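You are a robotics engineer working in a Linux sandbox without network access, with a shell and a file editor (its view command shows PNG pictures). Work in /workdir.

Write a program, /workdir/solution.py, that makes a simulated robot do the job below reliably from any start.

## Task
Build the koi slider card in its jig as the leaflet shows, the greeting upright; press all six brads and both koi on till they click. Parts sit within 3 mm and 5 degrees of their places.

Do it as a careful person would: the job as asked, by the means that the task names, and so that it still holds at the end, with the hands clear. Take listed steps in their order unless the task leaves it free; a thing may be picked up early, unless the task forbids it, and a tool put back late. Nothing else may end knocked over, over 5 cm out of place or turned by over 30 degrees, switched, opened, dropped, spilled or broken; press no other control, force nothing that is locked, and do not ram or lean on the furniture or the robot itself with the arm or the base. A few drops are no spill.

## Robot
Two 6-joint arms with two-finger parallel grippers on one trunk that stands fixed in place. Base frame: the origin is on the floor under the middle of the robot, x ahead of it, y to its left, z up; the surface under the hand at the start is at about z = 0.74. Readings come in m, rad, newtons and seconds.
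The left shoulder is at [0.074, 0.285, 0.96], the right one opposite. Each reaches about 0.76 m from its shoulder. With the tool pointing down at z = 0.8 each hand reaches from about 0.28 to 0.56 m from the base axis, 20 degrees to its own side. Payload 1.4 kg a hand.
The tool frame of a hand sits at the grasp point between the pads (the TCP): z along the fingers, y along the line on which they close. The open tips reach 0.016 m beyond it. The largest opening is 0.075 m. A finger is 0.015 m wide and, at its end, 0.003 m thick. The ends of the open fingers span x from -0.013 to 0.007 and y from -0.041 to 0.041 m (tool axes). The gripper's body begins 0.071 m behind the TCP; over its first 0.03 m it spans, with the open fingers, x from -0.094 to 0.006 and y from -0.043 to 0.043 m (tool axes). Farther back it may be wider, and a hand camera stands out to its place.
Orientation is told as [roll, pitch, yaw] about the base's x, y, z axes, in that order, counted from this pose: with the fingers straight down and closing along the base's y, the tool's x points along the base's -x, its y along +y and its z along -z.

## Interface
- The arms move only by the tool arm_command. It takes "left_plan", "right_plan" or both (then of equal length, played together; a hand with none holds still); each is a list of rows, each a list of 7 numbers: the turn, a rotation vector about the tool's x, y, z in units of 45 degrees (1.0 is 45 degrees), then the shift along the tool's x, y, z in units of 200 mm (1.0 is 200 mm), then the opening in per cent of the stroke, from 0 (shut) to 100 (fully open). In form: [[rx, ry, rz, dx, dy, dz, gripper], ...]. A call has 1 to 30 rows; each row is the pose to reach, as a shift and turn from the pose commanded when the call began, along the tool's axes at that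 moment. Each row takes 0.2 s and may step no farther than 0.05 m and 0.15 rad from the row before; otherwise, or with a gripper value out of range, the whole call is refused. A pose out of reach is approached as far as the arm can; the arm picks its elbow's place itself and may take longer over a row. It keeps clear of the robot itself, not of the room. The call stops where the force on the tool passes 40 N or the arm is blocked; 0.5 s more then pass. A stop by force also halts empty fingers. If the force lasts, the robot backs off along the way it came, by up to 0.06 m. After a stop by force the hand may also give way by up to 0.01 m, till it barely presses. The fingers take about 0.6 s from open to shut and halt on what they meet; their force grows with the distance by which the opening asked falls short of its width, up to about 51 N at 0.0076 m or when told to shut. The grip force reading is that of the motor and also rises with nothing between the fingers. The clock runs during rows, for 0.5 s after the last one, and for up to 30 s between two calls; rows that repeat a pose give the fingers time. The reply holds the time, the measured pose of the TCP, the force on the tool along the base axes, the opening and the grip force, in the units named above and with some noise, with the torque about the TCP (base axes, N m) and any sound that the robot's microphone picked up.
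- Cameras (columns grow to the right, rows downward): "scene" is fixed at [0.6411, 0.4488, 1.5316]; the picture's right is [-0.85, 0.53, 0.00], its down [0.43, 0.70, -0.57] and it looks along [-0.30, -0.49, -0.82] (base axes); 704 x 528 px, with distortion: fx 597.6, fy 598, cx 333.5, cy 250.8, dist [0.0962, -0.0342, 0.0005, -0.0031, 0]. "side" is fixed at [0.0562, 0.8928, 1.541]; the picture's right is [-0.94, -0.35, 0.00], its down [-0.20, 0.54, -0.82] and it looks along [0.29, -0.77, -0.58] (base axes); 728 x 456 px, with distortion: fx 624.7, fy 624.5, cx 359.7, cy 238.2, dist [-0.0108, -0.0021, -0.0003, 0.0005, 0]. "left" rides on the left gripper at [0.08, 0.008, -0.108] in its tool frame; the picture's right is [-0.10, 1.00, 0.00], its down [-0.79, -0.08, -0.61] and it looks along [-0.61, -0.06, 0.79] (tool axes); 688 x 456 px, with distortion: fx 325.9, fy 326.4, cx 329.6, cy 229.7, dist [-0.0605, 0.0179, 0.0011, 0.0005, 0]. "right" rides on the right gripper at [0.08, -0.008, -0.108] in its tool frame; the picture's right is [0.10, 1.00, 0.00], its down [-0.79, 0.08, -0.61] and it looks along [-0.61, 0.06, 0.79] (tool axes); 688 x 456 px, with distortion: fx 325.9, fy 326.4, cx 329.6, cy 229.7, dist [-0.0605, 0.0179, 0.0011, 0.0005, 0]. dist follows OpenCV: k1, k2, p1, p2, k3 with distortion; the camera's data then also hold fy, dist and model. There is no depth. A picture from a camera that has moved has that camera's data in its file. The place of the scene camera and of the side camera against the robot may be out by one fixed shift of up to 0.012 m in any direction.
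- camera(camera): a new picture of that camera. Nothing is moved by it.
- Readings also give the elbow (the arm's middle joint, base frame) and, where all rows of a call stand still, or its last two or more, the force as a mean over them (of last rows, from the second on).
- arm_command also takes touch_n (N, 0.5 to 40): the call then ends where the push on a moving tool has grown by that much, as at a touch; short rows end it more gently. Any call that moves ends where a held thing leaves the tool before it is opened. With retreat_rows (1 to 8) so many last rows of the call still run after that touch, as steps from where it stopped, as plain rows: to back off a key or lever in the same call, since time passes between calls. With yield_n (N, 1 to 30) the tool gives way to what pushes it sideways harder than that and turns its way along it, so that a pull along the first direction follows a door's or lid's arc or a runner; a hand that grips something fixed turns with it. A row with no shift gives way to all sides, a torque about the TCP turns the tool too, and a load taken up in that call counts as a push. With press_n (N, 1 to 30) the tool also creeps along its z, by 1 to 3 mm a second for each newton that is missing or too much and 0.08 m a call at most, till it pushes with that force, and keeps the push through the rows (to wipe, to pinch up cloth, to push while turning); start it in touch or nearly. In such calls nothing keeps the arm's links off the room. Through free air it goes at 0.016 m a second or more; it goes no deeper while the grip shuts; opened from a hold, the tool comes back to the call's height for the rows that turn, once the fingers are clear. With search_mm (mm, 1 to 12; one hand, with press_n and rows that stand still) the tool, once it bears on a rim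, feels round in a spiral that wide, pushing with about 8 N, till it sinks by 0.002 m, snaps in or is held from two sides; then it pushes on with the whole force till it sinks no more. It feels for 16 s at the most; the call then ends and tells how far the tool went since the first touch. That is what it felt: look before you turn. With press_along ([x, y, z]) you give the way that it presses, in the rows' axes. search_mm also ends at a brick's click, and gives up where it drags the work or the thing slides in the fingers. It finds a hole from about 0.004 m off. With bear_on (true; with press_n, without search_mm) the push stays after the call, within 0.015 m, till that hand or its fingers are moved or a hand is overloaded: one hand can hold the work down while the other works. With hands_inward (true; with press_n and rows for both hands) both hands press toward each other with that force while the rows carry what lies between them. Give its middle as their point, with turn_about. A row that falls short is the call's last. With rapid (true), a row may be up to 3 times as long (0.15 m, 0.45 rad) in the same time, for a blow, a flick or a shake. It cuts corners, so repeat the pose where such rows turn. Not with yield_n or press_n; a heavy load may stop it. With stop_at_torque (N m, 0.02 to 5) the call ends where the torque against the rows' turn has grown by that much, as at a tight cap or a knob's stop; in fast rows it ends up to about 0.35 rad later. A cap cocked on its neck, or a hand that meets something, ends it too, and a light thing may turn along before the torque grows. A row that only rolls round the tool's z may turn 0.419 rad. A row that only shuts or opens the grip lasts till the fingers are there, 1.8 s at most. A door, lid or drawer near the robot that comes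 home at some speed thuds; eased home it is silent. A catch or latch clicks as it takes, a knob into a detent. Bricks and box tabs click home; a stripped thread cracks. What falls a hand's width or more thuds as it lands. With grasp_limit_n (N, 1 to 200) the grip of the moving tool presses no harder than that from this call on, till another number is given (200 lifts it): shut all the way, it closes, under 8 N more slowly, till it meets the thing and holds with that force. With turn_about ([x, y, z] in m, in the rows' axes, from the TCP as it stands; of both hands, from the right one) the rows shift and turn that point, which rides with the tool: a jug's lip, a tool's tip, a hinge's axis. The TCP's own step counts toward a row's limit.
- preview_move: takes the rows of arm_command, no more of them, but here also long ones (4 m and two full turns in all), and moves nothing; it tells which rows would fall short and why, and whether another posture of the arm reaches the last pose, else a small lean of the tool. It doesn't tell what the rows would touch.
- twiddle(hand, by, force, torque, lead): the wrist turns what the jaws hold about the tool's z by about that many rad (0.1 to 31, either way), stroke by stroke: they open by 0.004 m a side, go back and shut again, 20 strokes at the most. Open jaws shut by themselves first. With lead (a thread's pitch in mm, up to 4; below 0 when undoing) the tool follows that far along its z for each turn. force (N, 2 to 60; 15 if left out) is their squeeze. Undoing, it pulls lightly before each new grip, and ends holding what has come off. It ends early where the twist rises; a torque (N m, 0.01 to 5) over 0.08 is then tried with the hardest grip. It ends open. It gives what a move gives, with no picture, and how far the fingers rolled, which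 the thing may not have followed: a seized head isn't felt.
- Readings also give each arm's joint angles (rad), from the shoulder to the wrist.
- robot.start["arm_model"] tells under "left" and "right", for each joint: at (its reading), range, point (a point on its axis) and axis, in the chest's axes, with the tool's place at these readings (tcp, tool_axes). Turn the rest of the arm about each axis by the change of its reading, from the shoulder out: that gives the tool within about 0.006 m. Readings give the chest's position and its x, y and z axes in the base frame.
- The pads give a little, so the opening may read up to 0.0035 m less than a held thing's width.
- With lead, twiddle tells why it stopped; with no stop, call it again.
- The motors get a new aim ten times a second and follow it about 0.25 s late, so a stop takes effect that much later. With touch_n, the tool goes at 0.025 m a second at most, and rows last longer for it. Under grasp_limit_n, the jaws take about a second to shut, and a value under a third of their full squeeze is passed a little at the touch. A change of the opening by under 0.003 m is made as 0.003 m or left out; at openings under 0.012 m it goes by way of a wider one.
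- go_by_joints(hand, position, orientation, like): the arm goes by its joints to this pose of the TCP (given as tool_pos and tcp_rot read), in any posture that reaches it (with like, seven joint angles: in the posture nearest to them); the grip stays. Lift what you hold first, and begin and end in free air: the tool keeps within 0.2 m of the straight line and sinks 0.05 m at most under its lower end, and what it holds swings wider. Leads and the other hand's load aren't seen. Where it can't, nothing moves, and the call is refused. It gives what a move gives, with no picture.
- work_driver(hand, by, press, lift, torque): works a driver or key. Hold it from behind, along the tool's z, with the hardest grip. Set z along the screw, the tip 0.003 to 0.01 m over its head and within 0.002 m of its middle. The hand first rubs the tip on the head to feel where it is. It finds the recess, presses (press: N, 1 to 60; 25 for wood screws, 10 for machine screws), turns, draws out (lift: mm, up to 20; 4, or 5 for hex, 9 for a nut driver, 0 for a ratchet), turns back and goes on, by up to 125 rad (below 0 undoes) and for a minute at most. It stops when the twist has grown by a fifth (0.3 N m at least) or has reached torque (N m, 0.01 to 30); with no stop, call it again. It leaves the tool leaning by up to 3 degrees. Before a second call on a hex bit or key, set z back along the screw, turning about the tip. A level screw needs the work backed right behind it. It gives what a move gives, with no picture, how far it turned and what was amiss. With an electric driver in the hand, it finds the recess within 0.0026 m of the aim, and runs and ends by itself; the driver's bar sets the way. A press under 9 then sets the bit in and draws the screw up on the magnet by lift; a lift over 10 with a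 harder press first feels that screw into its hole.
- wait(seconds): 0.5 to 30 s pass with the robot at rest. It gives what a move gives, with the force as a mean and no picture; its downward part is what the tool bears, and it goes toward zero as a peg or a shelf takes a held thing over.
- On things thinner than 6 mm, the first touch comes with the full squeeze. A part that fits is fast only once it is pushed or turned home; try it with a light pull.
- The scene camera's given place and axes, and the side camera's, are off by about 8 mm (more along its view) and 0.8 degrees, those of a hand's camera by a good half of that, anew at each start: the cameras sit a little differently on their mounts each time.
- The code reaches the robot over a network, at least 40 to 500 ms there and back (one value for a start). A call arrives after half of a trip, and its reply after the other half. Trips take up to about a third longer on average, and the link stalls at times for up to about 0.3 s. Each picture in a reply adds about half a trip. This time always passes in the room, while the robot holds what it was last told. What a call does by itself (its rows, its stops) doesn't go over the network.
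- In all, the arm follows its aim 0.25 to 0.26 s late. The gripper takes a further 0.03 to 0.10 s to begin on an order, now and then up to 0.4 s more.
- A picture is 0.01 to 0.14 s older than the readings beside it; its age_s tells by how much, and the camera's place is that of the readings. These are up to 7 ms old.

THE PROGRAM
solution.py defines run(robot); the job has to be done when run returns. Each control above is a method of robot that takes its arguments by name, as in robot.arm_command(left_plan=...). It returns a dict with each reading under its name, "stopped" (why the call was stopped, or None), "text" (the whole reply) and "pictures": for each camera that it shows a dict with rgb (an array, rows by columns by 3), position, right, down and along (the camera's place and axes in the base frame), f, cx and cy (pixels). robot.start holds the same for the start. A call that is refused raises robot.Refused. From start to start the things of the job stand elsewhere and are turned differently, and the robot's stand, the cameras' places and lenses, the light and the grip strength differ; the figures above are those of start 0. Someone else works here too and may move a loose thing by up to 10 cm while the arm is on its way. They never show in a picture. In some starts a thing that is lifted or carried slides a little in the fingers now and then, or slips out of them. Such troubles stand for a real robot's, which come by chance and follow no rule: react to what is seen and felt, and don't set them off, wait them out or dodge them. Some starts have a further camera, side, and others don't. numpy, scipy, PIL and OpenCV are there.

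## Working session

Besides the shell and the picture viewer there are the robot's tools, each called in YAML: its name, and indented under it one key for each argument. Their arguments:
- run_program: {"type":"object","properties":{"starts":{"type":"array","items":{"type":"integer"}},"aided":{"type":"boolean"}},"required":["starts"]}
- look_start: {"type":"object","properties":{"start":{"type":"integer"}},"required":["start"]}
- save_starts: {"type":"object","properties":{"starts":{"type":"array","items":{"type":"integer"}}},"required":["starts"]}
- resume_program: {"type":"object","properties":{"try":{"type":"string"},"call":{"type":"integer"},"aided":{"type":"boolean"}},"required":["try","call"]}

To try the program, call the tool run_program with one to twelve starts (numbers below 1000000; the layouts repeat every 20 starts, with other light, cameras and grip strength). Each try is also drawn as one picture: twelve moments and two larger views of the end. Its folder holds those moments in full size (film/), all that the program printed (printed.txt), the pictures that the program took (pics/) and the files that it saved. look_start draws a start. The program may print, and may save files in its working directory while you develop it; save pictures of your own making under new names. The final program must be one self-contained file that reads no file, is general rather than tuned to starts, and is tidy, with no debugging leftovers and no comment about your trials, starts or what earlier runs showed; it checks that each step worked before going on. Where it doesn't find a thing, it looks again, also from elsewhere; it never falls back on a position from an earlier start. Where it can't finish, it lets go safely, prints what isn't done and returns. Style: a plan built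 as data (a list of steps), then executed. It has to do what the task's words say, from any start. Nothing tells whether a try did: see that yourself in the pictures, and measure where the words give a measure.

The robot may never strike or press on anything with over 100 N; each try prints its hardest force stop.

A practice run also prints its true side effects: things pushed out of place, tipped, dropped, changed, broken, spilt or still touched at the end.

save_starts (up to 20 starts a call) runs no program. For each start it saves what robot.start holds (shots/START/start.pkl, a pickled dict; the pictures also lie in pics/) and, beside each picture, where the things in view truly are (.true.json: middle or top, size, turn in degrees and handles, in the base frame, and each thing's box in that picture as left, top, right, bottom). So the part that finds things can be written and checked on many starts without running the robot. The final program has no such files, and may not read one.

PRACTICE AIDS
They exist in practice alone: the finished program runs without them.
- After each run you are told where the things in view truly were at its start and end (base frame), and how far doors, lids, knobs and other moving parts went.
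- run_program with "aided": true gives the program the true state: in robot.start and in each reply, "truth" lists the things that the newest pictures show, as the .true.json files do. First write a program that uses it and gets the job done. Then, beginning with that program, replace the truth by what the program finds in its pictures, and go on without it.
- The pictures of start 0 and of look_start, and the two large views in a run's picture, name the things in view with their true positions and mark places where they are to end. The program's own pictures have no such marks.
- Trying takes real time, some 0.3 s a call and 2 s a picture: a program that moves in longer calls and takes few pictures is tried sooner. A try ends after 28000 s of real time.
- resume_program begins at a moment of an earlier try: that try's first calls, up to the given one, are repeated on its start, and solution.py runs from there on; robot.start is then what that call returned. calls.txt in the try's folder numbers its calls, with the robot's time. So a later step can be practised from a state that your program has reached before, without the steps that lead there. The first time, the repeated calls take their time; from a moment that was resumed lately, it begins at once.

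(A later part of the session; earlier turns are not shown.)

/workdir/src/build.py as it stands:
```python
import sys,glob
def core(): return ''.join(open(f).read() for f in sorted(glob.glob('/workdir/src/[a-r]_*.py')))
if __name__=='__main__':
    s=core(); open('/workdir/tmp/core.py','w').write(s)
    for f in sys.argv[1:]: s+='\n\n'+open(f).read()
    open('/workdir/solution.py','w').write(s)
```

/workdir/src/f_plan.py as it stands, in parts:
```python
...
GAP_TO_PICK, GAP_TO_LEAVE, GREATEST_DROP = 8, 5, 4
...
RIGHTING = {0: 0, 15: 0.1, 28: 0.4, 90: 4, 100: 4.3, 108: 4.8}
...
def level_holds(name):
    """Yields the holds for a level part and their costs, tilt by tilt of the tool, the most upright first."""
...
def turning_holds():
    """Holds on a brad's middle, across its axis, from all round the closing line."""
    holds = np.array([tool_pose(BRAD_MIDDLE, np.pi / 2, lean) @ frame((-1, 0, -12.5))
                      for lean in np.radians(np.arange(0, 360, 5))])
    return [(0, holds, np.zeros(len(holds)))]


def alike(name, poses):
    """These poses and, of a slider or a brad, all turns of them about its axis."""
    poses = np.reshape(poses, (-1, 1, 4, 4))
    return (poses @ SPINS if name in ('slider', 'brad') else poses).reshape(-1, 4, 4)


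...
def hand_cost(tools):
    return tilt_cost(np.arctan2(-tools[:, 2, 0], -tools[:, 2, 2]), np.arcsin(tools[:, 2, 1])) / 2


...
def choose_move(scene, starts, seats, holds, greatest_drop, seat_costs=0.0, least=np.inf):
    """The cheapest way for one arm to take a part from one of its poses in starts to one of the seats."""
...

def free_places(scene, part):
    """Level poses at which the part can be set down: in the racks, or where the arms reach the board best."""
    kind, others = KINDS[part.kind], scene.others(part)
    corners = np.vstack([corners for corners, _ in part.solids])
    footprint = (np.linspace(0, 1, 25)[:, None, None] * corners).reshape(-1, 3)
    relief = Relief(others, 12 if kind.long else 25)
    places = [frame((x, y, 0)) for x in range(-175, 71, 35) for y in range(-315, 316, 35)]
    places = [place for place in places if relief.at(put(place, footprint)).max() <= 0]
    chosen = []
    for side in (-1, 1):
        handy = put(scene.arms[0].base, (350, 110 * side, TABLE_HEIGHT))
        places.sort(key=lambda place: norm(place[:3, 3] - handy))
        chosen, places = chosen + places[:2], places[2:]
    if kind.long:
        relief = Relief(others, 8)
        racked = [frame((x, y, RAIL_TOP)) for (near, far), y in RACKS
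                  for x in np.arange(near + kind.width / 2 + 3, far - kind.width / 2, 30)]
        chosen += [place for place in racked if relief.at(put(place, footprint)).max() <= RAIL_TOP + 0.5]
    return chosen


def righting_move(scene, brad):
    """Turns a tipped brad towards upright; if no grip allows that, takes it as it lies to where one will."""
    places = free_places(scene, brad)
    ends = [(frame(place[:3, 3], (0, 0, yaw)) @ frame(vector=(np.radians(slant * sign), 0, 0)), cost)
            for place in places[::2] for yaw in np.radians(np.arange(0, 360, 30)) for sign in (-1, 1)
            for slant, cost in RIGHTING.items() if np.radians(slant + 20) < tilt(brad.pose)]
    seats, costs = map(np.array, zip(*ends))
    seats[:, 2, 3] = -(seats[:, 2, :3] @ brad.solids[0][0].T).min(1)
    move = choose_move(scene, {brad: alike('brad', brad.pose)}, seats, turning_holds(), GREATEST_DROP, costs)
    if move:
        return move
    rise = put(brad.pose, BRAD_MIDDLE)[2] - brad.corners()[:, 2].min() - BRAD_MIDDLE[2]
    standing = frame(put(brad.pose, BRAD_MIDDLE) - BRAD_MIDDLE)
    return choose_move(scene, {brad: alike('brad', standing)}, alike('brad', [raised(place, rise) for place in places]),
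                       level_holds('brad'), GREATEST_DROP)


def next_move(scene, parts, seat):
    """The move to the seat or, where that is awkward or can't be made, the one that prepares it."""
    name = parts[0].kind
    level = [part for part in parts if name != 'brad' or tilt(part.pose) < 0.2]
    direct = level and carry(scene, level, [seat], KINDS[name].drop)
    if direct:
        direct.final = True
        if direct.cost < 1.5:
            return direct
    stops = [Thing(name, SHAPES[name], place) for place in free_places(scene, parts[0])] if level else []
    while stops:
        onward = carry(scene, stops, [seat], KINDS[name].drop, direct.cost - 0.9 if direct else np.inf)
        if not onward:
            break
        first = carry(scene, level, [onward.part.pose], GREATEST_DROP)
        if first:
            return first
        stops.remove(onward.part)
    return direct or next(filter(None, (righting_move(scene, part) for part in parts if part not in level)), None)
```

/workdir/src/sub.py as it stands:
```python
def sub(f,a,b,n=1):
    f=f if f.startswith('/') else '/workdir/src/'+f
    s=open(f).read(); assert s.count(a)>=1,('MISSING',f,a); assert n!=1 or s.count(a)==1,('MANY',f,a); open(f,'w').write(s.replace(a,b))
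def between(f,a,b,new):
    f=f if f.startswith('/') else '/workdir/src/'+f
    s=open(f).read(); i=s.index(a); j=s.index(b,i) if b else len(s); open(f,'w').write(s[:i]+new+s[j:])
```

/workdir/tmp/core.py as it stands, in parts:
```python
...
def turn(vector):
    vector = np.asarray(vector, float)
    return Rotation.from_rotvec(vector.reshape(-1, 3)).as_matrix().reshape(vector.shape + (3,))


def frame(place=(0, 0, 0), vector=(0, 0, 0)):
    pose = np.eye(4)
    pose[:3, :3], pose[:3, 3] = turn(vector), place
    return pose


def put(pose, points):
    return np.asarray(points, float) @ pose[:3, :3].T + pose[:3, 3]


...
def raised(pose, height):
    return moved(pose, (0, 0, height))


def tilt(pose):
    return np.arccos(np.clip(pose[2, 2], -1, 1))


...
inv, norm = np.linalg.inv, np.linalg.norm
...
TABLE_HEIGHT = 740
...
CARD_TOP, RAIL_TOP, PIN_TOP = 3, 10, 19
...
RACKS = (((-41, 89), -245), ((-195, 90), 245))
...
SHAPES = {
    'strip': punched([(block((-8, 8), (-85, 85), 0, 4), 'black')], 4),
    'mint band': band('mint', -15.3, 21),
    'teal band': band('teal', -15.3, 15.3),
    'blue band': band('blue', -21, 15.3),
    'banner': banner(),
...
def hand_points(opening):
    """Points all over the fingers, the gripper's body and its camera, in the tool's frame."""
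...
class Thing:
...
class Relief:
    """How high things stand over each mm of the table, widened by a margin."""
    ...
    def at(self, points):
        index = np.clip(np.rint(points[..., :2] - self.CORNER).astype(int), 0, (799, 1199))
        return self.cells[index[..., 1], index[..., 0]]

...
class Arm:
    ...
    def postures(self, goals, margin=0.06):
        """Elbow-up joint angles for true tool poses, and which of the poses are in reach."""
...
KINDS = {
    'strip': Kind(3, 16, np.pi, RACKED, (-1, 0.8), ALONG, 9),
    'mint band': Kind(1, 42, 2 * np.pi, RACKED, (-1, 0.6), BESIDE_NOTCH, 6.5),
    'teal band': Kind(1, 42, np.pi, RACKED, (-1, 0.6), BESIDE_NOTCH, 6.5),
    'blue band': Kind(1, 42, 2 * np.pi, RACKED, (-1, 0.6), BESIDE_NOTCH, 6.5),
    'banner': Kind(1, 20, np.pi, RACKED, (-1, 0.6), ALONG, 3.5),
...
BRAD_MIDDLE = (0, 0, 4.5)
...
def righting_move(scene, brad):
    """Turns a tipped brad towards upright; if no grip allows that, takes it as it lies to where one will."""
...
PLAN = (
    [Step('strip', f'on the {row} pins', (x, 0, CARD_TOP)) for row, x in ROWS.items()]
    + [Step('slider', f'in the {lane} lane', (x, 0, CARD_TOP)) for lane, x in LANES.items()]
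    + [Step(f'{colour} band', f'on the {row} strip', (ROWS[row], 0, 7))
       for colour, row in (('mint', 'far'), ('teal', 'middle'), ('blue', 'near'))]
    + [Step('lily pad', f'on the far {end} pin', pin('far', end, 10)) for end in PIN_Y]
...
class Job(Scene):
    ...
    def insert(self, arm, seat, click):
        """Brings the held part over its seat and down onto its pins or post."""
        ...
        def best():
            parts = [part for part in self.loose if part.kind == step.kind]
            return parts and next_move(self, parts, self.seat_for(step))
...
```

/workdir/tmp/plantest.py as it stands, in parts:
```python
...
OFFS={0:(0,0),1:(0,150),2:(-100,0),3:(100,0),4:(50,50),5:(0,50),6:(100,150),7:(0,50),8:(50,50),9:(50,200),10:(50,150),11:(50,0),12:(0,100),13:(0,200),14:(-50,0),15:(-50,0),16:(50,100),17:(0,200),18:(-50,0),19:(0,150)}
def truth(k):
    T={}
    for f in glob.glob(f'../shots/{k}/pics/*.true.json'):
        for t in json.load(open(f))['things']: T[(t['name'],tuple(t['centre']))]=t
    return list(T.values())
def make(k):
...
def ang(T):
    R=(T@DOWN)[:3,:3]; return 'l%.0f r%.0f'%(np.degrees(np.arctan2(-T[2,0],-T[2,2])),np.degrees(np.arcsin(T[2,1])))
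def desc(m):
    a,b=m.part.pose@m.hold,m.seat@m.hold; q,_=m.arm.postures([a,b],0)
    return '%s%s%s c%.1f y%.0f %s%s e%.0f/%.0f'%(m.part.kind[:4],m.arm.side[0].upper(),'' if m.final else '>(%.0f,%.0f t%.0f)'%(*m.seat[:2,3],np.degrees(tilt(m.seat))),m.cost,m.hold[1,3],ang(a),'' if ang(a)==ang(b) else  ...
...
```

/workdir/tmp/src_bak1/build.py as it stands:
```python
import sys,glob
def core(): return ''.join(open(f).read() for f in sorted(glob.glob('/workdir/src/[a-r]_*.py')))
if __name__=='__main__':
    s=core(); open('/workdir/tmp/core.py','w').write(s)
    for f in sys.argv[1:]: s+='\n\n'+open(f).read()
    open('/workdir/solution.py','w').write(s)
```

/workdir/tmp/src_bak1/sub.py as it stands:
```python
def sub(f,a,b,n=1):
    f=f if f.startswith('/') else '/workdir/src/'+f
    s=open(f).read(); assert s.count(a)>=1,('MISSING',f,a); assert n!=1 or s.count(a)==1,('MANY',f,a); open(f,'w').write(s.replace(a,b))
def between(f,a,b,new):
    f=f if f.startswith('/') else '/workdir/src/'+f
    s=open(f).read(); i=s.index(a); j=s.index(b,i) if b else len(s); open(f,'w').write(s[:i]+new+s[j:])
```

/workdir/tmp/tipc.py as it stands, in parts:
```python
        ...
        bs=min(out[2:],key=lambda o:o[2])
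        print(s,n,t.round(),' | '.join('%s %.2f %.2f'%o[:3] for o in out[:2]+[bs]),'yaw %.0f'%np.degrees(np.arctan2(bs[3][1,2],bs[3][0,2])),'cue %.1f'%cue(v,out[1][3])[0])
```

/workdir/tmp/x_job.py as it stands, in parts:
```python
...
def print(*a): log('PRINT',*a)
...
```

```bash
cd /workdir/tmp && cat > rt.py <<'EOF'
from plantest import *
import core
np.set_printoptions(precision=2,suppress=True,linewidth=200)
def finished(k):
    S=make(k); S.loose=[p for p in S.loose if p.kind=='koi']
    for st in PLAN[:16]: S.built.append(Thing(st.kind,SHAPES[st.kind],frame(st.seat)))
    return S
if __name__=='__main__':
  S=finished(14)
  b=Thing('brad',SHAPES['brad'],frame((-105,-35,7),(0,0,0.3))@frame(vector=(np.pi/2,0,0))); S.loose.append(b)
  rc,gc=core.release_costs,core.grip_costs
  def f(*a): r=rc(*a); print('rel',len(r),(r<9).sum(),r.min()); return r
  def g(*a): r=gc(*a); print('grip',len(r),a[-1].sum(),(r<9).sum(),r.min()); return r
  core.release_costs,core.grip_costs=f,g
  t=time.time(); m=righting_move(S,b); print(desc(m),time.time()-t)
EOF
python3 rt.py 2>&1 | head -30
```

```text
rel 10368 1375 0.0038909874415321575
grip 1728 768 0 inf
rel 10368 1324 0.00591551982851472
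grip 1728 768 13 0.06970419223998578
bradR>(-105,-35 t15) c0.9 y11 l35 r0/l-40 r0 e123/92 3.01106858253479
```

```bash
cd /workdir/src && cat > /tmp/e.py <<'EOF'
from sub import *
sub('f_plan.py','np.arcsin(tools[:, 2, 1])','np.arcsin(tools[:, 2, 1].clip(-1, 1))')
between('f_plan.py','def free_places','def next_move','''def free_places(scene, part):
    """Level poses at which the part can be set down: in the racks, or where the arms reach the board best."""
    kind, others = KINDS[part.kind], scene.others(part)
    corners = np.vstack([corners for corners, _ in part.solids])
    footprint = (np.linspace(0, 1, 25)[:, None, None] * corners).reshape(-1, 3)
    relief = Relief(others, 12 if kind.long else 22)
    places = [frame((x, y, 0)) for x in range(-175, 71, 35) for y in range(-315, 316, 35)]
    places = [place for place in places if relief.at(put(place, footprint)).max() <= 0]
    chosen = []
    for side in (-1, 1):
        handy = put(scene.arms[0].base, (390, 130 * side, TABLE_HEIGHT))
        places.sort(key=lambda place: norm(place[:3, 3] - handy))
        chosen, places = chosen + places[:2], places[2:]
    relief = Relief(others, 12)
    for (near, far), y in RACKS if kind.long else ():
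        racked = [frame((x, y - 20 * np.sign(y), RAIL_TOP)) for x in np.arange(near + kind.width / 2, far - 30, 10)]
        chosen += [place for place in racked if relief.at(put(place, footprint)).max() <= RAIL_TOP + 0.5][:4:3]
    return chosen


def righting_move(scene, brad):
    """Stands a tipped brad up, or lays it ready for that; if no grip allows either, moves it as it lies."""
    places = free_places(scene, brad)
    ends = [(frame(place[:3, 3], (0, 0, np.radians(yaw))) @ frame(vector=(np.radians(slant * sign), 0, 0)), cost)
            for place in places[::2] for sign in (-1, 1) for slant, cost in RIGHTING.items()
            for yaw in (range(0, 360, 30) if slant < 45 else (90, 270))]
    seats, costs = map(np.array, zip(*ends))
    seats[:, 2, 3] = -(seats[:, 2, :3] @ brad.solids[0][0].T).min(1)
    move = choose_move(scene, {brad: alike('brad', brad.pose)}, seats, turning_holds(), GREATEST_DROP, costs)
    if move:
        return move
    rise = put(brad.pose, BRAD_MIDDLE)[2] - brad.corners()[:, 2].min() - BRAD_MIDDLE[2]
    standing = frame(put(brad.pose, BRAD_MIDDLE) - BRAD_MIDDLE)
    return choose_move(scene, {brad: alike('brad', standing)}, alike('brad', [raised(place, rise) for place in places]),
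                       level_holds('brad'), GREATEST_DROP)


''')
EOF
PYTHONPATH=. python3 /tmp/e.py && python3 build.py && cd ../tmp && cat > rt2.py <<'EOF'
from rt import *
def settle(p,m):
    p.pose=m.seat.copy()
    if tilt(p.pose)<0.6: p.pose=frame((*m.seat[:2,3],0))
    elif 1.4<tilt(p.pose)<2:
        z=p.pose[:3,2]; p.pose[:3,:3]=turn(np.array([-z[1],z[0],0])/norm(z[:2])*np.pi/2); p.pose[2,3]=7
for k in eval(sys.argv[1]):
    S=finished(k); B=[p for p in make(k).loose if p.kind=='brad' and tilt(p.pose)>0.2]
    for b in B:
        S.loose.append(b); o=[]; t=time.time()
        for _ in range(5):
            m=next_move(S,[b],frame((-44,-74,13)))
            if m is None: o.append('NONE'); break
            o.append(desc(m))
            if m.final: break
            settle(b,m)
        print(k,'%.0fs'%(time.time()-t),' | '.join(o))
EOF
(python3 rt2.py '[3,9,14]' & python3 rt2.py '[6,15,18]'; wait)
```

```text
6 16s bradL>(-175,35 t90) c5.1 y4 l-40 r0/l50 r-0 e91/141 | bradL>(-175,35 t28) c1.3 y0 l-15 r-0/l47 r-0 e59/144 | bradL c0.6 y3 l-20 r0 e70/53
15 11s bradR>(-35,-140 t90) c5.2 y12 l-5 r0 e118/92 | bradR>(-35,-140 t28) c0.9 y0 l20 r0/l-42 r0 e124/113 | bradR c0.1 y0 l-0 r0 e97/91
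18 50s bradL>(-72,136 t90) c2.9 y17 l-10 r-0 e124/75 | bradL>(-35,140 t28) c1.1 y-12 l20 r-5/l-42 r0 e102/113 | bradR c0.3 y-1 l-0 r0 e54/91
3 55s NONE
9 31s bradL>(-137,-35 t40) c0.9 y8 l10 r-0 e137/102 | bradL>(-140,-0 t15) c0.4 y9 l0 r0/l-25 r0 e89/72 | bradL c0.2 y-0 l-0 r0 e93/53
14 8s bradL>(-35,140 t108) c5.8 y0 l-25 r-0/l47 r-0 e93/133 | bradL>(-35,140 t28) c1.3 y0 l-15 r-0/l47 r-0 e54/140 | bradR c0.3 y-1 l-0 r0 e54/91
```

```bash
cd /workdir/tmp && cat > rt3.py <<'EOF'
from rt import *
S=finished(3); b=[p for p in make(3).loose if p.kind=='brad' and tilt(p.pose)>0.2][0]; print(b.pose)
rel=Relief(S.things,1); mid=put(b.pose,BRAD_MIDDLE); standing=frame(mid-BRAD_MIDDLE); out=[]
for floor,ways,wc in level_holds('brad'):
    tools=(alike('brad',standing)[:,None]@ways).reshape(-1,4,4)
    for arm in S.arms:
        q,ok=arm.postures(tools,0.03)
        room=rel.room(tools,np.vstack([hand_points(14+m) for m in (0,8)]))
        for i in np.nonzero(ok)[0]: out.append((-room[i],arm.side[0],ang(tools[i]),'yaw %.0f'%np.degrees(np.arctan2(-tools[i][0,1],tools[i][1,1])),'z%.1f'%tools[i][2,3],'room %.1f'%room[i],'e%.0f'%np.degrees(q[i,2])))
for o in sorted(out)[:15]: print(*o[1:])
EOF
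python3 rt3.py; python3 - <<'EOF'
import sys; sys.path.insert(0,'/workdir/tmp')
import os; os.chdir('/workdir/tmp')
from plantest import *
for k in range(20):
    c=np.array([487+OFFS[k][0],-55+OFFS[k][1],749.])
    print(k,OFFS[k],[(t['name'][-6:],tuple((np.array(t['centre'])*1000-c).round().astype(int).tolist()),t.get('tilt')) for t in truth(k) if ('brad' in t['name'] or 'slider' in t['name']) and t['centre'][0]>0.6])
EOF
```

```text
[[  0.    -0.     1.   101.03]
 [  1.     0.    -0.   -38.71]
 [  0.     1.     0.    -2.  ]
 [  0.     0.     0.     1.  ]]
r l50 r6 yaw 45 z12.1 room -2.1 e34
r l50 r6 yaw 45 z12.1 room -2.1 e34
r l50 r0 yaw 45 z12.9 room -2.1 e45
r l50 r0 yaw 45 z12.9 room -2.1 e45
r l50 r12 yaw 30 z11.2 room -3.4 e48
r l50 r12 yaw 30 z11.2 room -3.4 e48
r l50 r6 yaw 45 z10.6 room -3.6 e34
r l50 r6 yaw 45 z10.6 room -3.6 e34
r l50 r0 yaw 45 z11.4 room -3.6 e45
r l50 r0 yaw 45 z11.4 room -3.6 e45
r l40 r-6 yaw 30 z13.4 room -3.9 e23
r l40 r-6 yaw 30 z13.4 room -3.9 e23
r l50 r-6 yaw 45 z12.1 room -4.3 e52
r l50 r-6 yaw 45 z12.1 room -4.3 e52
r l50 r-6 yaw 60 z12.1 room -4.3 e35
0 (0, 0) []
1 (0, 150) []
2 (-100, 0) []
3 (100, 0) [('d brad', (98, 110, 5), 0)]
4 (50, 50) [('d brad', (73, 129, 5), 0)]
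5 (0, 50) []
6 (100, 150) [('d brad', (72, 122, 5), 0)]
7 (0, 50) []
8 (50, 50) []
9 (50, 200) []
10 (50, 150) []
11 (50, 0) []
12 (0, 100) []
13 (0, 200) []
14 (-50, 0) []
15 (-50, 0) []
16 (50, 100) []
17 (0, 200) []
18 (-50, 0) []
19 (0, 150) []
```

```bash
cd /workdir/src && python3 build.py ../tmp/dev.py ../tmp/x_job.py && python3 -m pyflakes ../tmp/core.py
```

```text
python3.13: No module named pyflakes
```

run_program:
  starts: [0,11,14]
  aided: true

```text
start 0: the program ran to its end; ended at 377 s after 222 calls; force stops 0; side effects: none; picture: runs/028_start0/film.png
truly, at the start (base frame, m): black spacer strip middle [0.559, -0.3, 0.761], turned -90.0 degrees; black spacer strip middle [0.511, -0.3, 0.761], turned -90.0 degrees; black spacer strip middle [0.463, -0.3, 0.761], turned -90.0 degrees; mint green inked band middle [0.472, 0.19, 0.76], turned -90.0 degrees; teal inked band middle [0.397, 0.19, 0.76], turned -90.0 degrees; blue inked band middle [0.547, 0.19, 0.76], turned -90.0 degrees; greeting banner middle [0.327, 0.19, 0.76], turned -90.0 degrees; lily pad middle [0.327, -0.245, 0.76], turned -90.0 degrees; white slider middle [0.383, -0.036, 0.755], turned -130.0 degrees; lily pad middle [0.327, -0.345, 0.76], turned -90.0 degrees; white slider middle [0.382, 0.015, 0.755], turned 57.0 degrees; orange koi middle [0.397, -0.242, 0.761], turned -90.0 degrees; orange koi middle [0.397, -0.342, 0.761], turned -90.0 degrees; gold brad middle [0.39, -0.174, 0.754], turned -125.0 degrees; gold brad middle [0.598, 0.039, 0.745], turned -145.0 degrees; gold brad middle [0.313, -0.137, 0.754], turned -117.0 degrees
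truly, at the end (base frame, m): black spacer strip middle [0.444, -0.054, 0.754], turned -90.0 degrees; black spacer strip middle [0.531, -0.054, 0.754], turned -90.0 degrees; black spacer strip middle [0.486, -0.055, 0.754], turned -90.0 degrees; mint green inked band middle [0.472, 0.19, 0.76], turned -90.0 degrees; teal inked band middle [0.397, 0.19, 0.76], turned -90.0 degrees; blue inked band middle [0.547, 0.19, 0.76], turned -90.0 degrees; greeting banner middle [0.327, 0.19, 0.76], turned -90.0 degrees; lily pad middle [0.327, -0.245, 0.76], turned -90.0 degrees; white slider middle [0.508, -0.057, 0.758], turned -38.0 degrees; lily pad middle [0.327, -0.345, 0.76], turned -90.0 degrees; white slider middle [0.382, 0.015, 0.755], turned 57.0 degrees; orange koi middle [0.397, -0.242, 0.761], turned -90.0 degrees; orange koi middle [0.397, -0.342, 0.761], turned -90.0 degrees; gold brad middle [0.39, -0.174, 0.754], turned -125.0 degrees; gold brad middle [0.598, 0.039, 0.745], turned -145.0 degrees; gold brad middle [0.313, -0.137, 0.754], turned -117.0 degrees

start 11: the program ran to its end; ended at 881 s after 393 calls; force stops 0; side effects: none; picture: runs/028_start11/film.png
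truly, at the start (base frame, m): black spacer strip middle [0.609, -0.3, 0.761], turned -90.0 degrees; black spacer strip middle [0.561, -0.3, 0.761], turned -90.0 degrees; black spacer strip middle [0.513, -0.3, 0.761], turned -90.0 degrees; mint green inked band middle [0.522, 0.19, 0.76], turned -90.0 degrees; teal inked band middle [0.447, 0.19, 0.76], turned -90.0 degrees; blue inked band middle [0.597, 0.19, 0.76], turned -90.0 degrees; greeting banner middle [0.377, 0.19, 0.76], turned -90.0 degrees; lily pad middle [0.377, -0.245, 0.76], turned -90.0 degrees; white slider middle [0.42, -0.015, 0.755], turned -90.0 degrees; lily pad middle [0.377, -0.345, 0.76], turned -90.0 degrees; white slider middle [0.423, -0.125, 0.755], turned 96.0 degrees; orange koi middle [0.447, -0.242, 0.761], turned -90.0 degrees; orange koi middle [0.447, -0.342, 0.761], turned -90.0 degrees; gold brad middle [0.364, 0.031, 0.754], turned 139.0 degrees; gold brad middle [0.369, -0.198, 0.754], turned 54.0 degrees; gold brad middle [0.329, 0.06, 0.754], turned 67.0 degrees
truly, at the end (base frame, m): black spacer strip middle [0.537, -0.056, 0.754], turned -90.0 degrees; black spacer strip middle [0.492, -0.056, 0.754], turned -90.0 degrees; black spacer strip middle [0.58, -0.056, 0.754], turned -90.0 degrees; mint green inked band middle [0.58, -0.055, 0.757], turned -90.0 degrees; teal inked band middle [0.536, -0.056, 0.757], turned -90.0 degrees; blue inked band middle [0.597, 0.19, 0.76], turned -90.0 degrees; greeting banner middle [0.377, 0.19, 0.76], turned -90.0 degrees; lily pad middle [0.377, -0.245, 0.76], turned -90.0 degrees; white slider middle [0.513, -0.056, 0.758], turned 165.0 degrees; lily pad middle [0.377, -0.345, 0.76], turned -90.0 degrees; white slider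 middle [0.558, -0.055, 0.758], turned 37.0 degrees; orange koi middle [0.447, -0.242, 0.761], turned -90.0 degrees; orange koi middle [0.447, -0.342, 0.761], turned -90.0 degrees; gold brad middle [0.364, 0.031, 0.754], turned 139.0 degrees; gold brad middle [0.369, -0.198, 0.754], turned 54.0 degrees; gold brad middle [0.329, 0.06, 0.754], turned 67.0 degrees

start 14: the program ran to its end; ended at 1320 s after 763 calls; force stops 0; side effects: none; picture: runs/028_start14/film.png
truly, at the start (base frame, m): black spacer strip middle [0.509, -0.3, 0.761], turned -90.0 degrees; black spacer strip middle [0.461, -0.3, 0.761], turned -90.0 degrees; black spacer strip middle [0.413, -0.3, 0.761], turned -90.0 degrees; mint green inked band middle [0.422, 0.19, 0.76], turned -90.0 degrees; teal inked band middle [0.347, 0.19, 0.76], turned -90.0 degrees; blue inked band middle [0.497, 0.19, 0.76], turned -90.0 degrees; greeting banner middle [0.277, 0.19, 0.76], turned -90.0 degrees; lily pad middle [0.277, -0.245, 0.76], turned -90.0 degrees; white slider middle [0.336, 0.022, 0.755], turned -60.0 degrees; lily pad middle [0.277, -0.345, 0.76], turned -90.0 degrees; white slider middle [0.32, -0.095, 0.755], turned -90.0 degrees; orange koi middle [0.347, -0.242, 0.761], turned -90.0 degrees; orange koi middle [0.347, -0.342, 0.761], turned -90.0 degrees; gold brad middle [0.205, 0.003, 0.745], turned 17.0 degrees; gold brad middle [0.229, -0.061, 0.754], turned -74.0 degrees; gold brad middle [0.33, -0.179, 0.754], turned 6.0 degrees
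truly, at the end (base frame, m): black spacer strip middle [0.393, -0.054, 0.754], turned -90.0 degrees; black spacer strip middle [0.482, -0.054, 0.754], turned -90.0 degrees; black spacer strip middle [0.437, -0.054, 0.754], turned -90.0 degrees; mint green inked band middle [0.481, -0.055, 0.757], turned -90.0 degrees; teal inked band middle [0.437, -0.055, 0.757], turned -90.0 degrees; blue inked band middle [0.393, -0.055, 0.757], turned -90.0 degrees; greeting banner middle [0.393, -0.055, 0.76], turned -90.0 degrees; lily pad middle [0.481, 0.019, 0.76], turned -90.0 degrees; white slider middle [0.458, -0.055, 0.758], turned -120.0 degrees; lily pad middle [0.481, -0.129, 0.76], turned -90.0 degrees; white slider middle [0.415, -0.055, 0.758], turned -105.0 degrees; orange koi middle [0.347, -0.242, 0.761], turned -90.0 degrees; orange koi middle [0.347, -0.342, 0.761], turned -90.0 degrees; gold brad middle [0.365, 0.085, 0.754], turned 133.0 degrees; gold brad middle [0.437, 0.019, 0.765], turned 17.0 degrees; gold brad middle [0.481, -0.129, 0.768], turned 7.0 degrees
```

```bash
cd /workdir/runs; cat > ../tmp/brief.sh <<'EOF'
#!/bin/bash
# brief.sh DIR : steps, moves, troubles
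grep -E "#####|===|PRINT|Traceback|Error|>> .*(stop|reach|thud|left the)|cpu" /workdir/runs/$1/log.txt | cut -c1-${2:-200}
EOF
chmod +x ../tmp/brief.sh; for d in 028_start0 028_start11 028_start14; do echo $d; ../tmp/brief.sh $d | grep -v "#####" | tail -12; done
```

```text
028_start0
222 PRINT not done: lily pad on the far left pin
222 PRINT not done: lily pad on the far right pin
222 PRINT not done: banner on the near pins
222 PRINT not done: brad on the far left pin
222 PRINT not done: brad on the far right pin
222 PRINT not done: brad on the middle left pin
222 PRINT not done: brad on the middle right pin
222 PRINT not done: brad on the near left pin
222 PRINT not done: brad on the near right pin
222 PRINT not done: koi on the far slider
222 PRINT not done: koi on the near slider
222 cpu 71 real 203
028_start11
393 PRINT not done: lily pad on the far left pin
393 PRINT not done: lily pad on the far right pin
393 PRINT not done: banner on the near pins
393 PRINT not done: brad on the far left pin
393 PRINT not done: brad on the far right pin
393 PRINT not done: brad on the middle left pin
393 PRINT not done: brad on the middle right pin
393 PRINT not done: brad on the near left pin
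393 PRINT not done: brad on the near right pin
393 PRINT not done: koi on the far slider
393 PRINT not done: koi on the near slider
393 cpu 309 real 588
028_start14
754 === no move brad
756 === no move brad
756 === no move brad
758 === no move brad
758 === no move brad
760 === no move brad
760 === no move brad
762 === no move brad
763 PRINT not done: brad on the near right pin
763 PRINT not done: koi on the far slider
763 PRINT not done: koi on the near slider
763 cpu 769 real 1321
```

```bash
cd /workdir/runs && for d in 028_start0 028_start11 028_start14; do echo $d; ../tmp/brief.sh $d 170 | grep -v "#####\|not done" | uniq -f1 | tail -24; done; grep -A22 "step 3 " 028_start0/log.txt | cut -c1-170
```

```text
028_start0
 44 === strip right at [24.3 -245.3 10 0 0 0.1] final cost 0.90 grip [24.2 -228.5 25.3 0 20 -89.9] seat [44 0 3 0 0 0] release [44 16.8 18.3 0 20 -90] 1.6s
 86 === strip right at [-23.8 -245.7 10.2 -0.1 0 0] final cost 0.71 grip [-23.8 -269 25.9 0 -9.9 90] seat [0 0 3 0 0 0] release [0 -23.3 18.7 0 -10 90] 1.3s
121 === strip right at [72.5 -245.3 10 0 0 -0.1] final cost 0.62 grip [72.5 -266.5 25 0 0 89.9] seat [-44 0 3 0 0 0] release [-44 -21.2 18 0 0 90] 1.0s
159 === slider right at [-104 19.1 0 0 0 0] final cost 0.22 grip [-103.4 19.7 21.5 0 0 45] seat [22 0 3 0 0 90] release [21.4 0.6 24.5 0 0 135] 0.5s
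193 PRINT slider in the far lane: the slider does not sit right
203 === no move slider
222 cpu 71 real 203
028_start11
 45 === strip right at [-24.2 -245.2 10 0 0 0] final cost 1.07 grip [-24.2 -232.7 23.7 0 40 -90] seat [44 0 3 0 0 0] release [44 12.5 16.6 0 40 -90] 1.8s
 82 === strip right at [72.2 -245.4 10 0 0 -0.2] final cost 1.58 grip [68.8 -266.5 23 -12 0 89.8] seat [0 0 3 0 0 0] release [-3.3 -21.2 16 -12 0 90] 4.1s
124 === strip right at [24 -245.3 10 0 0 0.1] final cost 0.68 grip [24 -266.5 25.1 0 0 90.1] seat [-44 0 3 0 0 0] release [-44 -21.2 18 0 0 90] 1.0s
162 === slider right at [-114.6 -69.9 0 0 0 0] final cost 0.40 grip [-110.1 -72.5 21.8 0 20 -30] seat [22 0 3 0 0 -60] release [22 -5.2 24.8 0 20 -90] 1.0s
197 === slider right at [-117.5 40.1 0 0 0 0] final cost 0.20 grip [-116.8 40.6 21.5 0 0 30] seat [-22 0 3 0 0 -105] release [-21.8 -0.8 24.5 0 0 -75] 0.3s
231 === mint band right at [-15.4 245.5 10 0 0 0] final cost 2.54 grip [-15.4 175.2 23.4 0 -50 90] seat [44 0 7 0 0 0] release [44 -70.3 20.4 0 -50 90] 3.0s
266 PRINT mint band on the far strip: the mint band does not sit right
276 === mint band right at [43.5 -0.5 7 0 0 0.1] final cost 1.95 grip [43.6 -55 20.7 0 40 -89.9] seat [44 0 7 0 0 0] release [44 -54.5 20.6 0 40 -90] 2.2s
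312 === teal band right at [-90.9 245.4 10 0 0 0.2] final cost 2.00 grip [-90.8 208.2 24.7 0 -40 90.2] seat [0 0 7 0 0 0] release [0 -37.2 21.7 0 -40 90] 2.7s
328    >> stopped in row 3 (right hand): the held thing left the tool; the commanded pose is now the measured one
328 PRINT teal band on the middle strip: the right arm was stopped (stopped in row 3 (right hand): the held thing left the tool; the commanded pose is now the measured on
335 === teal band right at [-99 243.1 10 0 0 -5.9] final cost 1.89 grip [-105.9 177.6 25.6 0 -30 84] seat [0 0 7 0 0 0] release [0 -65.9 22.6 0 -30 90] 2.8s
365 PRINT teal band on the middle strip: the teal band does not sit right
376 === no move teal band
393 cpu 309 real 588
028_start14
 80 === strip right at [-23.9 -245.3 10.2 -0.1 0 0] final cost 0.59 grip [-23.9 -266.4 25.2 0 0.1 90] seat [0 0 3 0 0 0] release [0 -21.2 18 0 0 90] 0.7s
116 === strip right at [72.3 -245.4 10 0 0 -0.1] final cost 0.60 grip [72.3 -266.5 25 0 0 89.9] seat [-44 0 3 0 0 0] release [-44 -21.2 18 0 0 90] 0.8s
153 === slider right at [-100.9 76.6 0 0 0 0] final cost 0.12 grip [-100.3 77.2 21.5 0 0 45] seat [22 0 3 0 0 -60] release [22.8 -0.2 24.5 0 0 -15] 0.3s
187 === slider right at [-116.9 -40.1 0 0 0 0] final cost 0.06 grip [-116.3 -39.5 21.5 0 0 45] seat [-22 0 3 0 0 -15] release [-21.3 0.4 24.5 0 0 30] 0.1s
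223 === mint band left at [-14.8 245.4 10 0 0 0.1] final cost 1.24 grip [-14.9 309 25.9 0 -20 -89.9] seat [44 0 7 0 0 0] release [44 63.6 22.9 0 -20 -90] 1.3s
263 === teal band left at [-90.3 245.5 10.2 0 0 0.1] final cost 1.12 grip [-90.4 275.7 25.9 0 -10 -89.9] seat [0 0 7 0 0 0] release [0 30.3 22.7 0 -10 -90] 0.9s
299 === blue band left at [60.8 245.4 10 0 0 0] final cost 0.98 grip [60.8 273.6 25 0 0 -90] seat [-44 0 7 0 0 0] release [-44 28.2 22 0 0 -90] 0.8s
333 === lily pad right at [-159.9 -190 10 0 0 0] final cost 0.67 grip [-159.2 -192.8 25.4 0 10 -75] seat [44 74 10 0 0 0] release [44.8 71.2 25.4 0 10 -75] 1.1s
376 === lily pad right at [-160.4 -290.7 10 0 0 0] final cost 0.32 grip [-159.6 -290.7 25 0 0 0] seat [44 -74 10 0 0 0] release [44.8 -74 25 0 0 0] 0.4s
410 === banner left at [-160.7 245.2 10.2 0 0 0.1] final cost 0.80 grip [-160.7 268.5 25.9 0 -10 -89.9] seat [-44 0 10 0 0 0] release [-44 23.3 25.7 0 -10 -90] 0.8s
445 === brad left at [-126.1 122.2 0 0 0 0] final cost 0.20 grip [-125.5 121.6 17.5 0 0 -45] seat [44 74 13 0 0 120] release [44.2 74.8 30.5 0 0 75] 0.9s
486 === brad right at [-107.2 -124 0 0 0 0] final cost 0.20 grip [-106.4 -123.6 17.5 0 0 30] seat [44 -74 13 0 0 0] release [44.7 -73.6 30.5 0 0 30] 0.8s
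530 === brad right at [-208 -6 0 0 0 0] final cost 0.19 grip [-207.4 -5.4 17.5 0 0 45] seat [0 74 10 0 0 90] release [-0.6 74.6 27.5 0 0 135] 0.8s
568 === brad right at [-140 -146.1 0 0 0 0] final cost 0.09 grip [-139.3 -145.7 17.5 0 0 30] seat [0 -74 10 0 0 0] release [0.7 -73.6 27.5 0 0 30] 0.6s
610 === brad right at [-208.2 -243.2 0 0 0 0] final cost 0.22 grip [-207.5 -242.8 17.5 0 0 30] seat [-44 74 13 0 0 45] release [-43.8 74.8 30.5 0 0 75] 0.8s
649 === brad right at [-232.9 57.9 2.5 180 0 0] RELAY cost 5.43 grip [-226.7 57.9 8.9 0 25 0] seat [-70 140 8.2 -180 -80 0] release [-75.2 140 15.5 0 -55 0] 3.5s
652 PRINT brad on the near right pin: the brad is not where it was
662 === brad left at [-233.1 57.6 2.5 180 0 0] RELAY cost 5.51 grip [-226.9 57.6 8.9 0 25 0] seat [-70 140 8.2 -180 -80 0] release [-75.2 140 15.5 0 -55 0] 3.7s
668 === brad left at [-233.2 57.6 2.5 180 0 0] RELAY cost 5.51 grip [-227 57.6 8.9 0 25 0] seat [-70 140 8.2 -180 -80 0] release [-75.2 140 15.5 0 -55 0] 3.6s
704 === brad left at [-70 140 8.2 -180 -80 0] RELAY cost 1.65 grip [-61.4 140 19.3 0 15 0] seat [-70 140 3.3 0 -28 180] release [-77.8 140 14.9 0 -57 0] 3.6s
711 === brad left at [-72.9 141.1 7 90 0 90] RELAY cost 1.17 grip [-64.2 141.1 18.8 0 15 0] seat [-70 140 3.3 28 0 60] release [-75.5 143.2 16.5 0 -47 -30] 3.5s
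743 === brad left at [-70 140 3.3 28 0 60] RELAY cost 0.15 grip [-65.8 137.6 19.5 0 8 -30] seat [-70 140 1.8 15 0 60] release [-69.1 139.5 18.7 0 -5 -30] 3.5s
750 === no move brad
763 cpu 769 real 1321
159 ##### step 3 slider in the far lane
159 === slider right at [-104 19.1 0 0 0 0] final cost 0.22 grip [-103.4 19.7 21.5 0 0 45] seat [22 0 3 0 0 90] release [21.4 0.6 24.5 0 0 135] 0.5s
161 cam right seen 591 sup 0.83 model err [-0.2 -1 -0.1 -1.4 0 -2.6] local err [-0.2 -1 -0.1]
161   fit slider seen 85 sup 1.00 [-104.2 18.9 0 0 0 0] moved [-0.2 -0.2 0 -0.1 0.1 0] TRUE-est [0.2 0.1 0] y-130 t0
164   lower left -0.3 calls 3 miss [0.9 0.1 0.3 -1.4 -0.1 -2.1] lag 3.2 Fz 0.5
165 cam right seen 489 sup 0.79 model err [-0.9 -0.3 -0.1 -0.9 -0.5 -1.2] local err [-0.7 0.6 -0.1]
165   fit slider seen 78 sup 1.00 [-104.2 18.9 0 0 0 0] moved [-0.1 0 0 -0.1 0.1 0] TRUE-est [0.2 0.1 0] y-130 t0
169   lower left -0.2 calls 4 miss [0.3 -0.1 0.2 1.9 -4.4 -1.3] lag 2.4 Fz 0.4
170   grip 0 width 8.6 force 35.0
171 cam right seen 432 sup 0.80 model err [-1.4 0 -0.2 -1 -0.9 0.1] local err [-0.6 0.2 -0.1]
171   fit slider seen 58 sup 0.91 [-105 19.8 0 0 0 0] moved [-0.7 0.9 0 0 0 0] TRUE-est [0 0.2 0] y-130 t0
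175 cam right seen 573 sup 0.87 model err [-1 0.8 -0.2 2.2 1.1 1.3] local err [-1 0.8 -0.2]
175   fit slider seen 45 sup 0.93 [19.8 0.8 43.1 -0.2 -0.3 89.9] moved [0 0 0 -0.1 0 0] TRUE-est [-0.8 0.3 0.9] y-40 t1
181   lower left -0.3 calls 6 miss [-0.1 0.2 0.3 -1.2 1.8 0.3] lag 1.7 Fz -0.1
182 cam right seen 553 sup 0.85 model err [-1 0.7 -0.1 1.9 1.1 0.5] local err [-0.1 0 0]
182   fit slider seen 48 sup 0.96 [21.9 -0.1 16.7 -0.1 -0.1 89.9] moved [-0.1 0.1 0 0.1 -0.2 0] TRUE-est [0.1 0.1 0.3] y-39 t0
189   lower left -0.9 calls 7 miss [0.1 -0.1 0.9 -1.2 -0.9 1] lag 2.6 Fz -0.3
190   grip 14.6 width 14.6 force 0.1
192   grip 75 width 75.0 force 0.1
193 cam right seen 595 sup 0.86 model err [-0.5 -0.1 -0.2 1 -0.6 -0.8] local err [0.4 -0.7 -0.1]
193   fit slider seen 49 sup 0.96 [20.4 -1.7 3 0 0 90] moved [-1.6 -1.7 0 -0.2 -0.2 0] TRUE-est [0.6 -0.3 0] y-38 t0
193 PRINT slider in the far lane: the slider does not sit right
194   grip 81.0 width 75.0 force 0.0
```

```bash
cd /workdir/runs && grep -E "^(26[0-6]|32[5-9]|33[0-5]|36[0-5]) " 028_start11/log.txt | cut -c1-170; echo; grep -E "^(649|65[0-9]|66[0-9]|70[0-4]|73[5-9]|74[0-9]|750) " 028_start14/log.txt | grep -v "cam " | cut -c1-150
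```

```text
262   lower left 0.3 calls 10 miss [1 0.1 -0.3 -4.6 1.2 -2.5] lag 0.8 Fz 1.3
263   grip 47.0 width 46.9 force 0.1
265   grip 75 width 75.0 force 0.0
266 cam right seen 697 sup 0.61 model err [0.6 -0.4 -0.9 1 -3.5 -0.5] local err [1.4 -0.5 -0.9]
266   fit mint band seen 85 sup 0.87 [43.2 5 7.3 -0.2 0 0] moved [-0.8 5 0.3 -3.6 -0.3 -0.5] TRUE-est [-0.2 -6 -0.3] y-90 t0
266 PRINT mint band on the far strip: the mint band does not sit right
325   grip 0 width 41.0 force 25.7
326 cam right seen 61 sup 0.87 model err [-0.1 -0.2 0.1 -0.5 -0.7 -0.5] local err [-0.4 -0.2 0]
326   fit teal band seen 84 sup 0.89 [-90.7 245.6 10.2 -0.1 0 -0.1] moved [0.1 -0.7 0.2 -1.5 0.4 -4.1] TRUE-est [-0.3 -0.6 0.8] y-90 t0
328    >> stopped in row 3 (right hand): the held thing left the tool; the commanded pose is now the measured one
328 PRINT teal band on the middle strip: the right arm was stopped (stopped in row 3 (right hand): the held thing left the tool; the commanded pose is now the measured on
329   grip 23.5 width 23.0 force 0.0
331   grip 75 width 75.0 force 0.1
333 cam right seen 81 sup 0.94 model err [0.5 0 0.4 0.6 -1.1 -2] local err [0.5 0 0.4]
333   update missing []
335 cam right seen 194 sup 0.87 model err [0.2 0 0.2 1.9 0 -1.7] local err [0.2 0 0.2]
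335   update missing []
335 === teal band right at [-99 243.1 10 0 0 -5.9] final cost 1.89 grip [-105.9 177.6 25.6 0 -30 84] seat [0 0 7 0 0 0] release [0 -65.9 22.6 0 -30 90] 2.8s
361   lower left 0.2 calls 5 miss [-0.4 -0.4 -0.2 3.1 0.2 2.1] lag 1.3 Fz -0.2
362   grip 47.0 width 46.9 force 0.0
364   grip 75 width 75.0 force 0.0
365   fit teal band seen 92 sup 0.70 [-1.7 -1.8 7.1 -0.2 0 0.8] moved [-1.7 -1.8 0.1 -3.9 -0.2 14.3] TRUE-est [0.7 0.8 -0.1] y-90 t0
365 PRINT teal band on the middle strip: the teal band does not sit right

649    >> head pan, tilt: [-0.14, 1.127]
649   grip 75 width 74.8 force 0.1
649 ##### step 16 brad on the near right pin
649 === brad right at [-232.9 57.9 2.5 180 0 0] RELAY cost 5.43 grip [-226.7 57.9 8.9 0 25 0] seat [-70 140 8.2 -180 -80 0] release [-75.2 140 15.5 0 
650    >> head pan, tilt: [-0.14, 1.127]
651    >> head pan, tilt: [-0.14, 1.127]
652   fit brad seen 59 sup 0.14 [-230.1 55.7 2.5 -180 0 0] moved [2.8 -2.2 0 0 0 0] TRUE-est [-1.9 2.3 -0.2] y17 t180
652   update missing ['brad']
652 PRINT brad on the near right pin: the brad is not where it was
653    >> head pan, tilt: [-0.14, 1.127]
653   grip 80.80000000000001 width 74.8 force 0.0
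654    >> head pan, tilt: [-0.14, 1.127]
655    >> head pan, tilt: [-0.14, 1.127]
655   grip 75 width 74.8 force 0.0
656    >> head pan, tilt: [-0.14, 1.127]
657    >> head pan, tilt: [-0.14, 1.127]
658   update missing ['brad']
659    >> head pan, tilt: [-0.14, 1.127]
660   update missing []
661    >> head pan, tilt: [-0.14, 1.127]
662   update missing []
662 === brad left at [-233.1 57.6 2.5 180 0 0] RELAY cost 5.51 grip [-226.9 57.6 8.9 0 25 0] seat [-70 140 8.2 -180 -80 0] release [-75.2 140 15.5 0 -
663    >> head pan, tilt: [-0.14, 1.127]
664   update missing []
665    >> head pan, tilt: [-0.14, 1.127]
666   update missing []
667    >> head pan, tilt: [-0.14, 1.127]
668   update missing []
668 === brad left at [-233.2 57.6 2.5 180 0 0] RELAY cost 5.51 grip [-227 57.6 8.9 0 25 0] seat [-70 140 8.2 -180 -80 0] release [-75.2 140 15.5 0 -55
669    >> head pan, tilt: [-0.14, 1.127]
700    >> head pan, tilt: [-0.14, 1.127]
701    >> head pan, tilt: [-0.14, 1.127]
701   lower left -0.1 calls 4 miss [0.3 -0.8 0.1 -4.7 1.1 0] lag 0.4 Fz 1.3
702    >> head pan, tilt: [-0.14, 1.127]
702   grip 18.6 width 18.6 force 0.1
703    >> head pan, tilt: [-0.14, 1.127]
704    >> head pan, tilt: [-0.14, 1.127]
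704   grip 75 width 75.0 force 0.0
704 === brad left at [-70 140 8.2 -180 -80 0] RELAY cost 1.65 grip [-61.4 140 19.3 0 15 0] seat [-70 140 3.3 0 -28 180] release [-77.8 140 14.9 0 -57 
735   fit brad seen 17 sup 0.06 [-69.5 139.8 17.6 28.3 0 59.9] moved [0.3 -0.1 0.4 -0.2 -0.3 0] TRUE-est [0.1 -0.4 -0.1] y133 t28
735   fit brad seen 17 sup 0.88 [-67.7 138.7 17 22.9 -0.1 59.9] moved [2.1 -1.2 -0.1 -47.9 -82.8 0] TRUE-est [-1.2 0.4 0.2] y133 t28
736    >> head pan, tilt: [-0.14, 1.127]
737    >> head pan, tilt: [-0.14, 1.127]
738    >> head pan, tilt: [-0.14, 1.127]
739    >> head pan, tilt: [-0.14, 1.127]
740    >> head pan, tilt: [-0.14, 1.127]
740   lower left 0.6 calls 5 miss [-0.6 0.9 -0.6 2.7 2.2 -0.1] lag 1.0 Fz 0.4
741    >> head pan, tilt: [-0.14, 1.127]
741   grip 18.7 width 18.7 force 0.1
742    >> head pan, tilt: [-0.14, 1.127]
743    >> head pan, tilt: [-0.14, 1.127]
743   grip 75 width 74.5 force 0.0
743 === brad left at [-70 140 3.3 28 0 60] RELAY cost 0.15 grip [-65.8 137.6 19.5 0 8 -30] seat [-70 140 1.8 15 0 60] release [-69.1 139.5 18.7 0 -5 -
744    >> head pan, tilt: [-0.14, 1.127]
745    >> head pan, tilt: [-0.14, 1.127]
746   update missing []
747    >> head pan, tilt: [-0.14, 1.127]
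748   update missing []
749    >> head pan, tilt: [-0.14, 1.127]
750   update missing []
750 === no move brad
750 === no move brad
```

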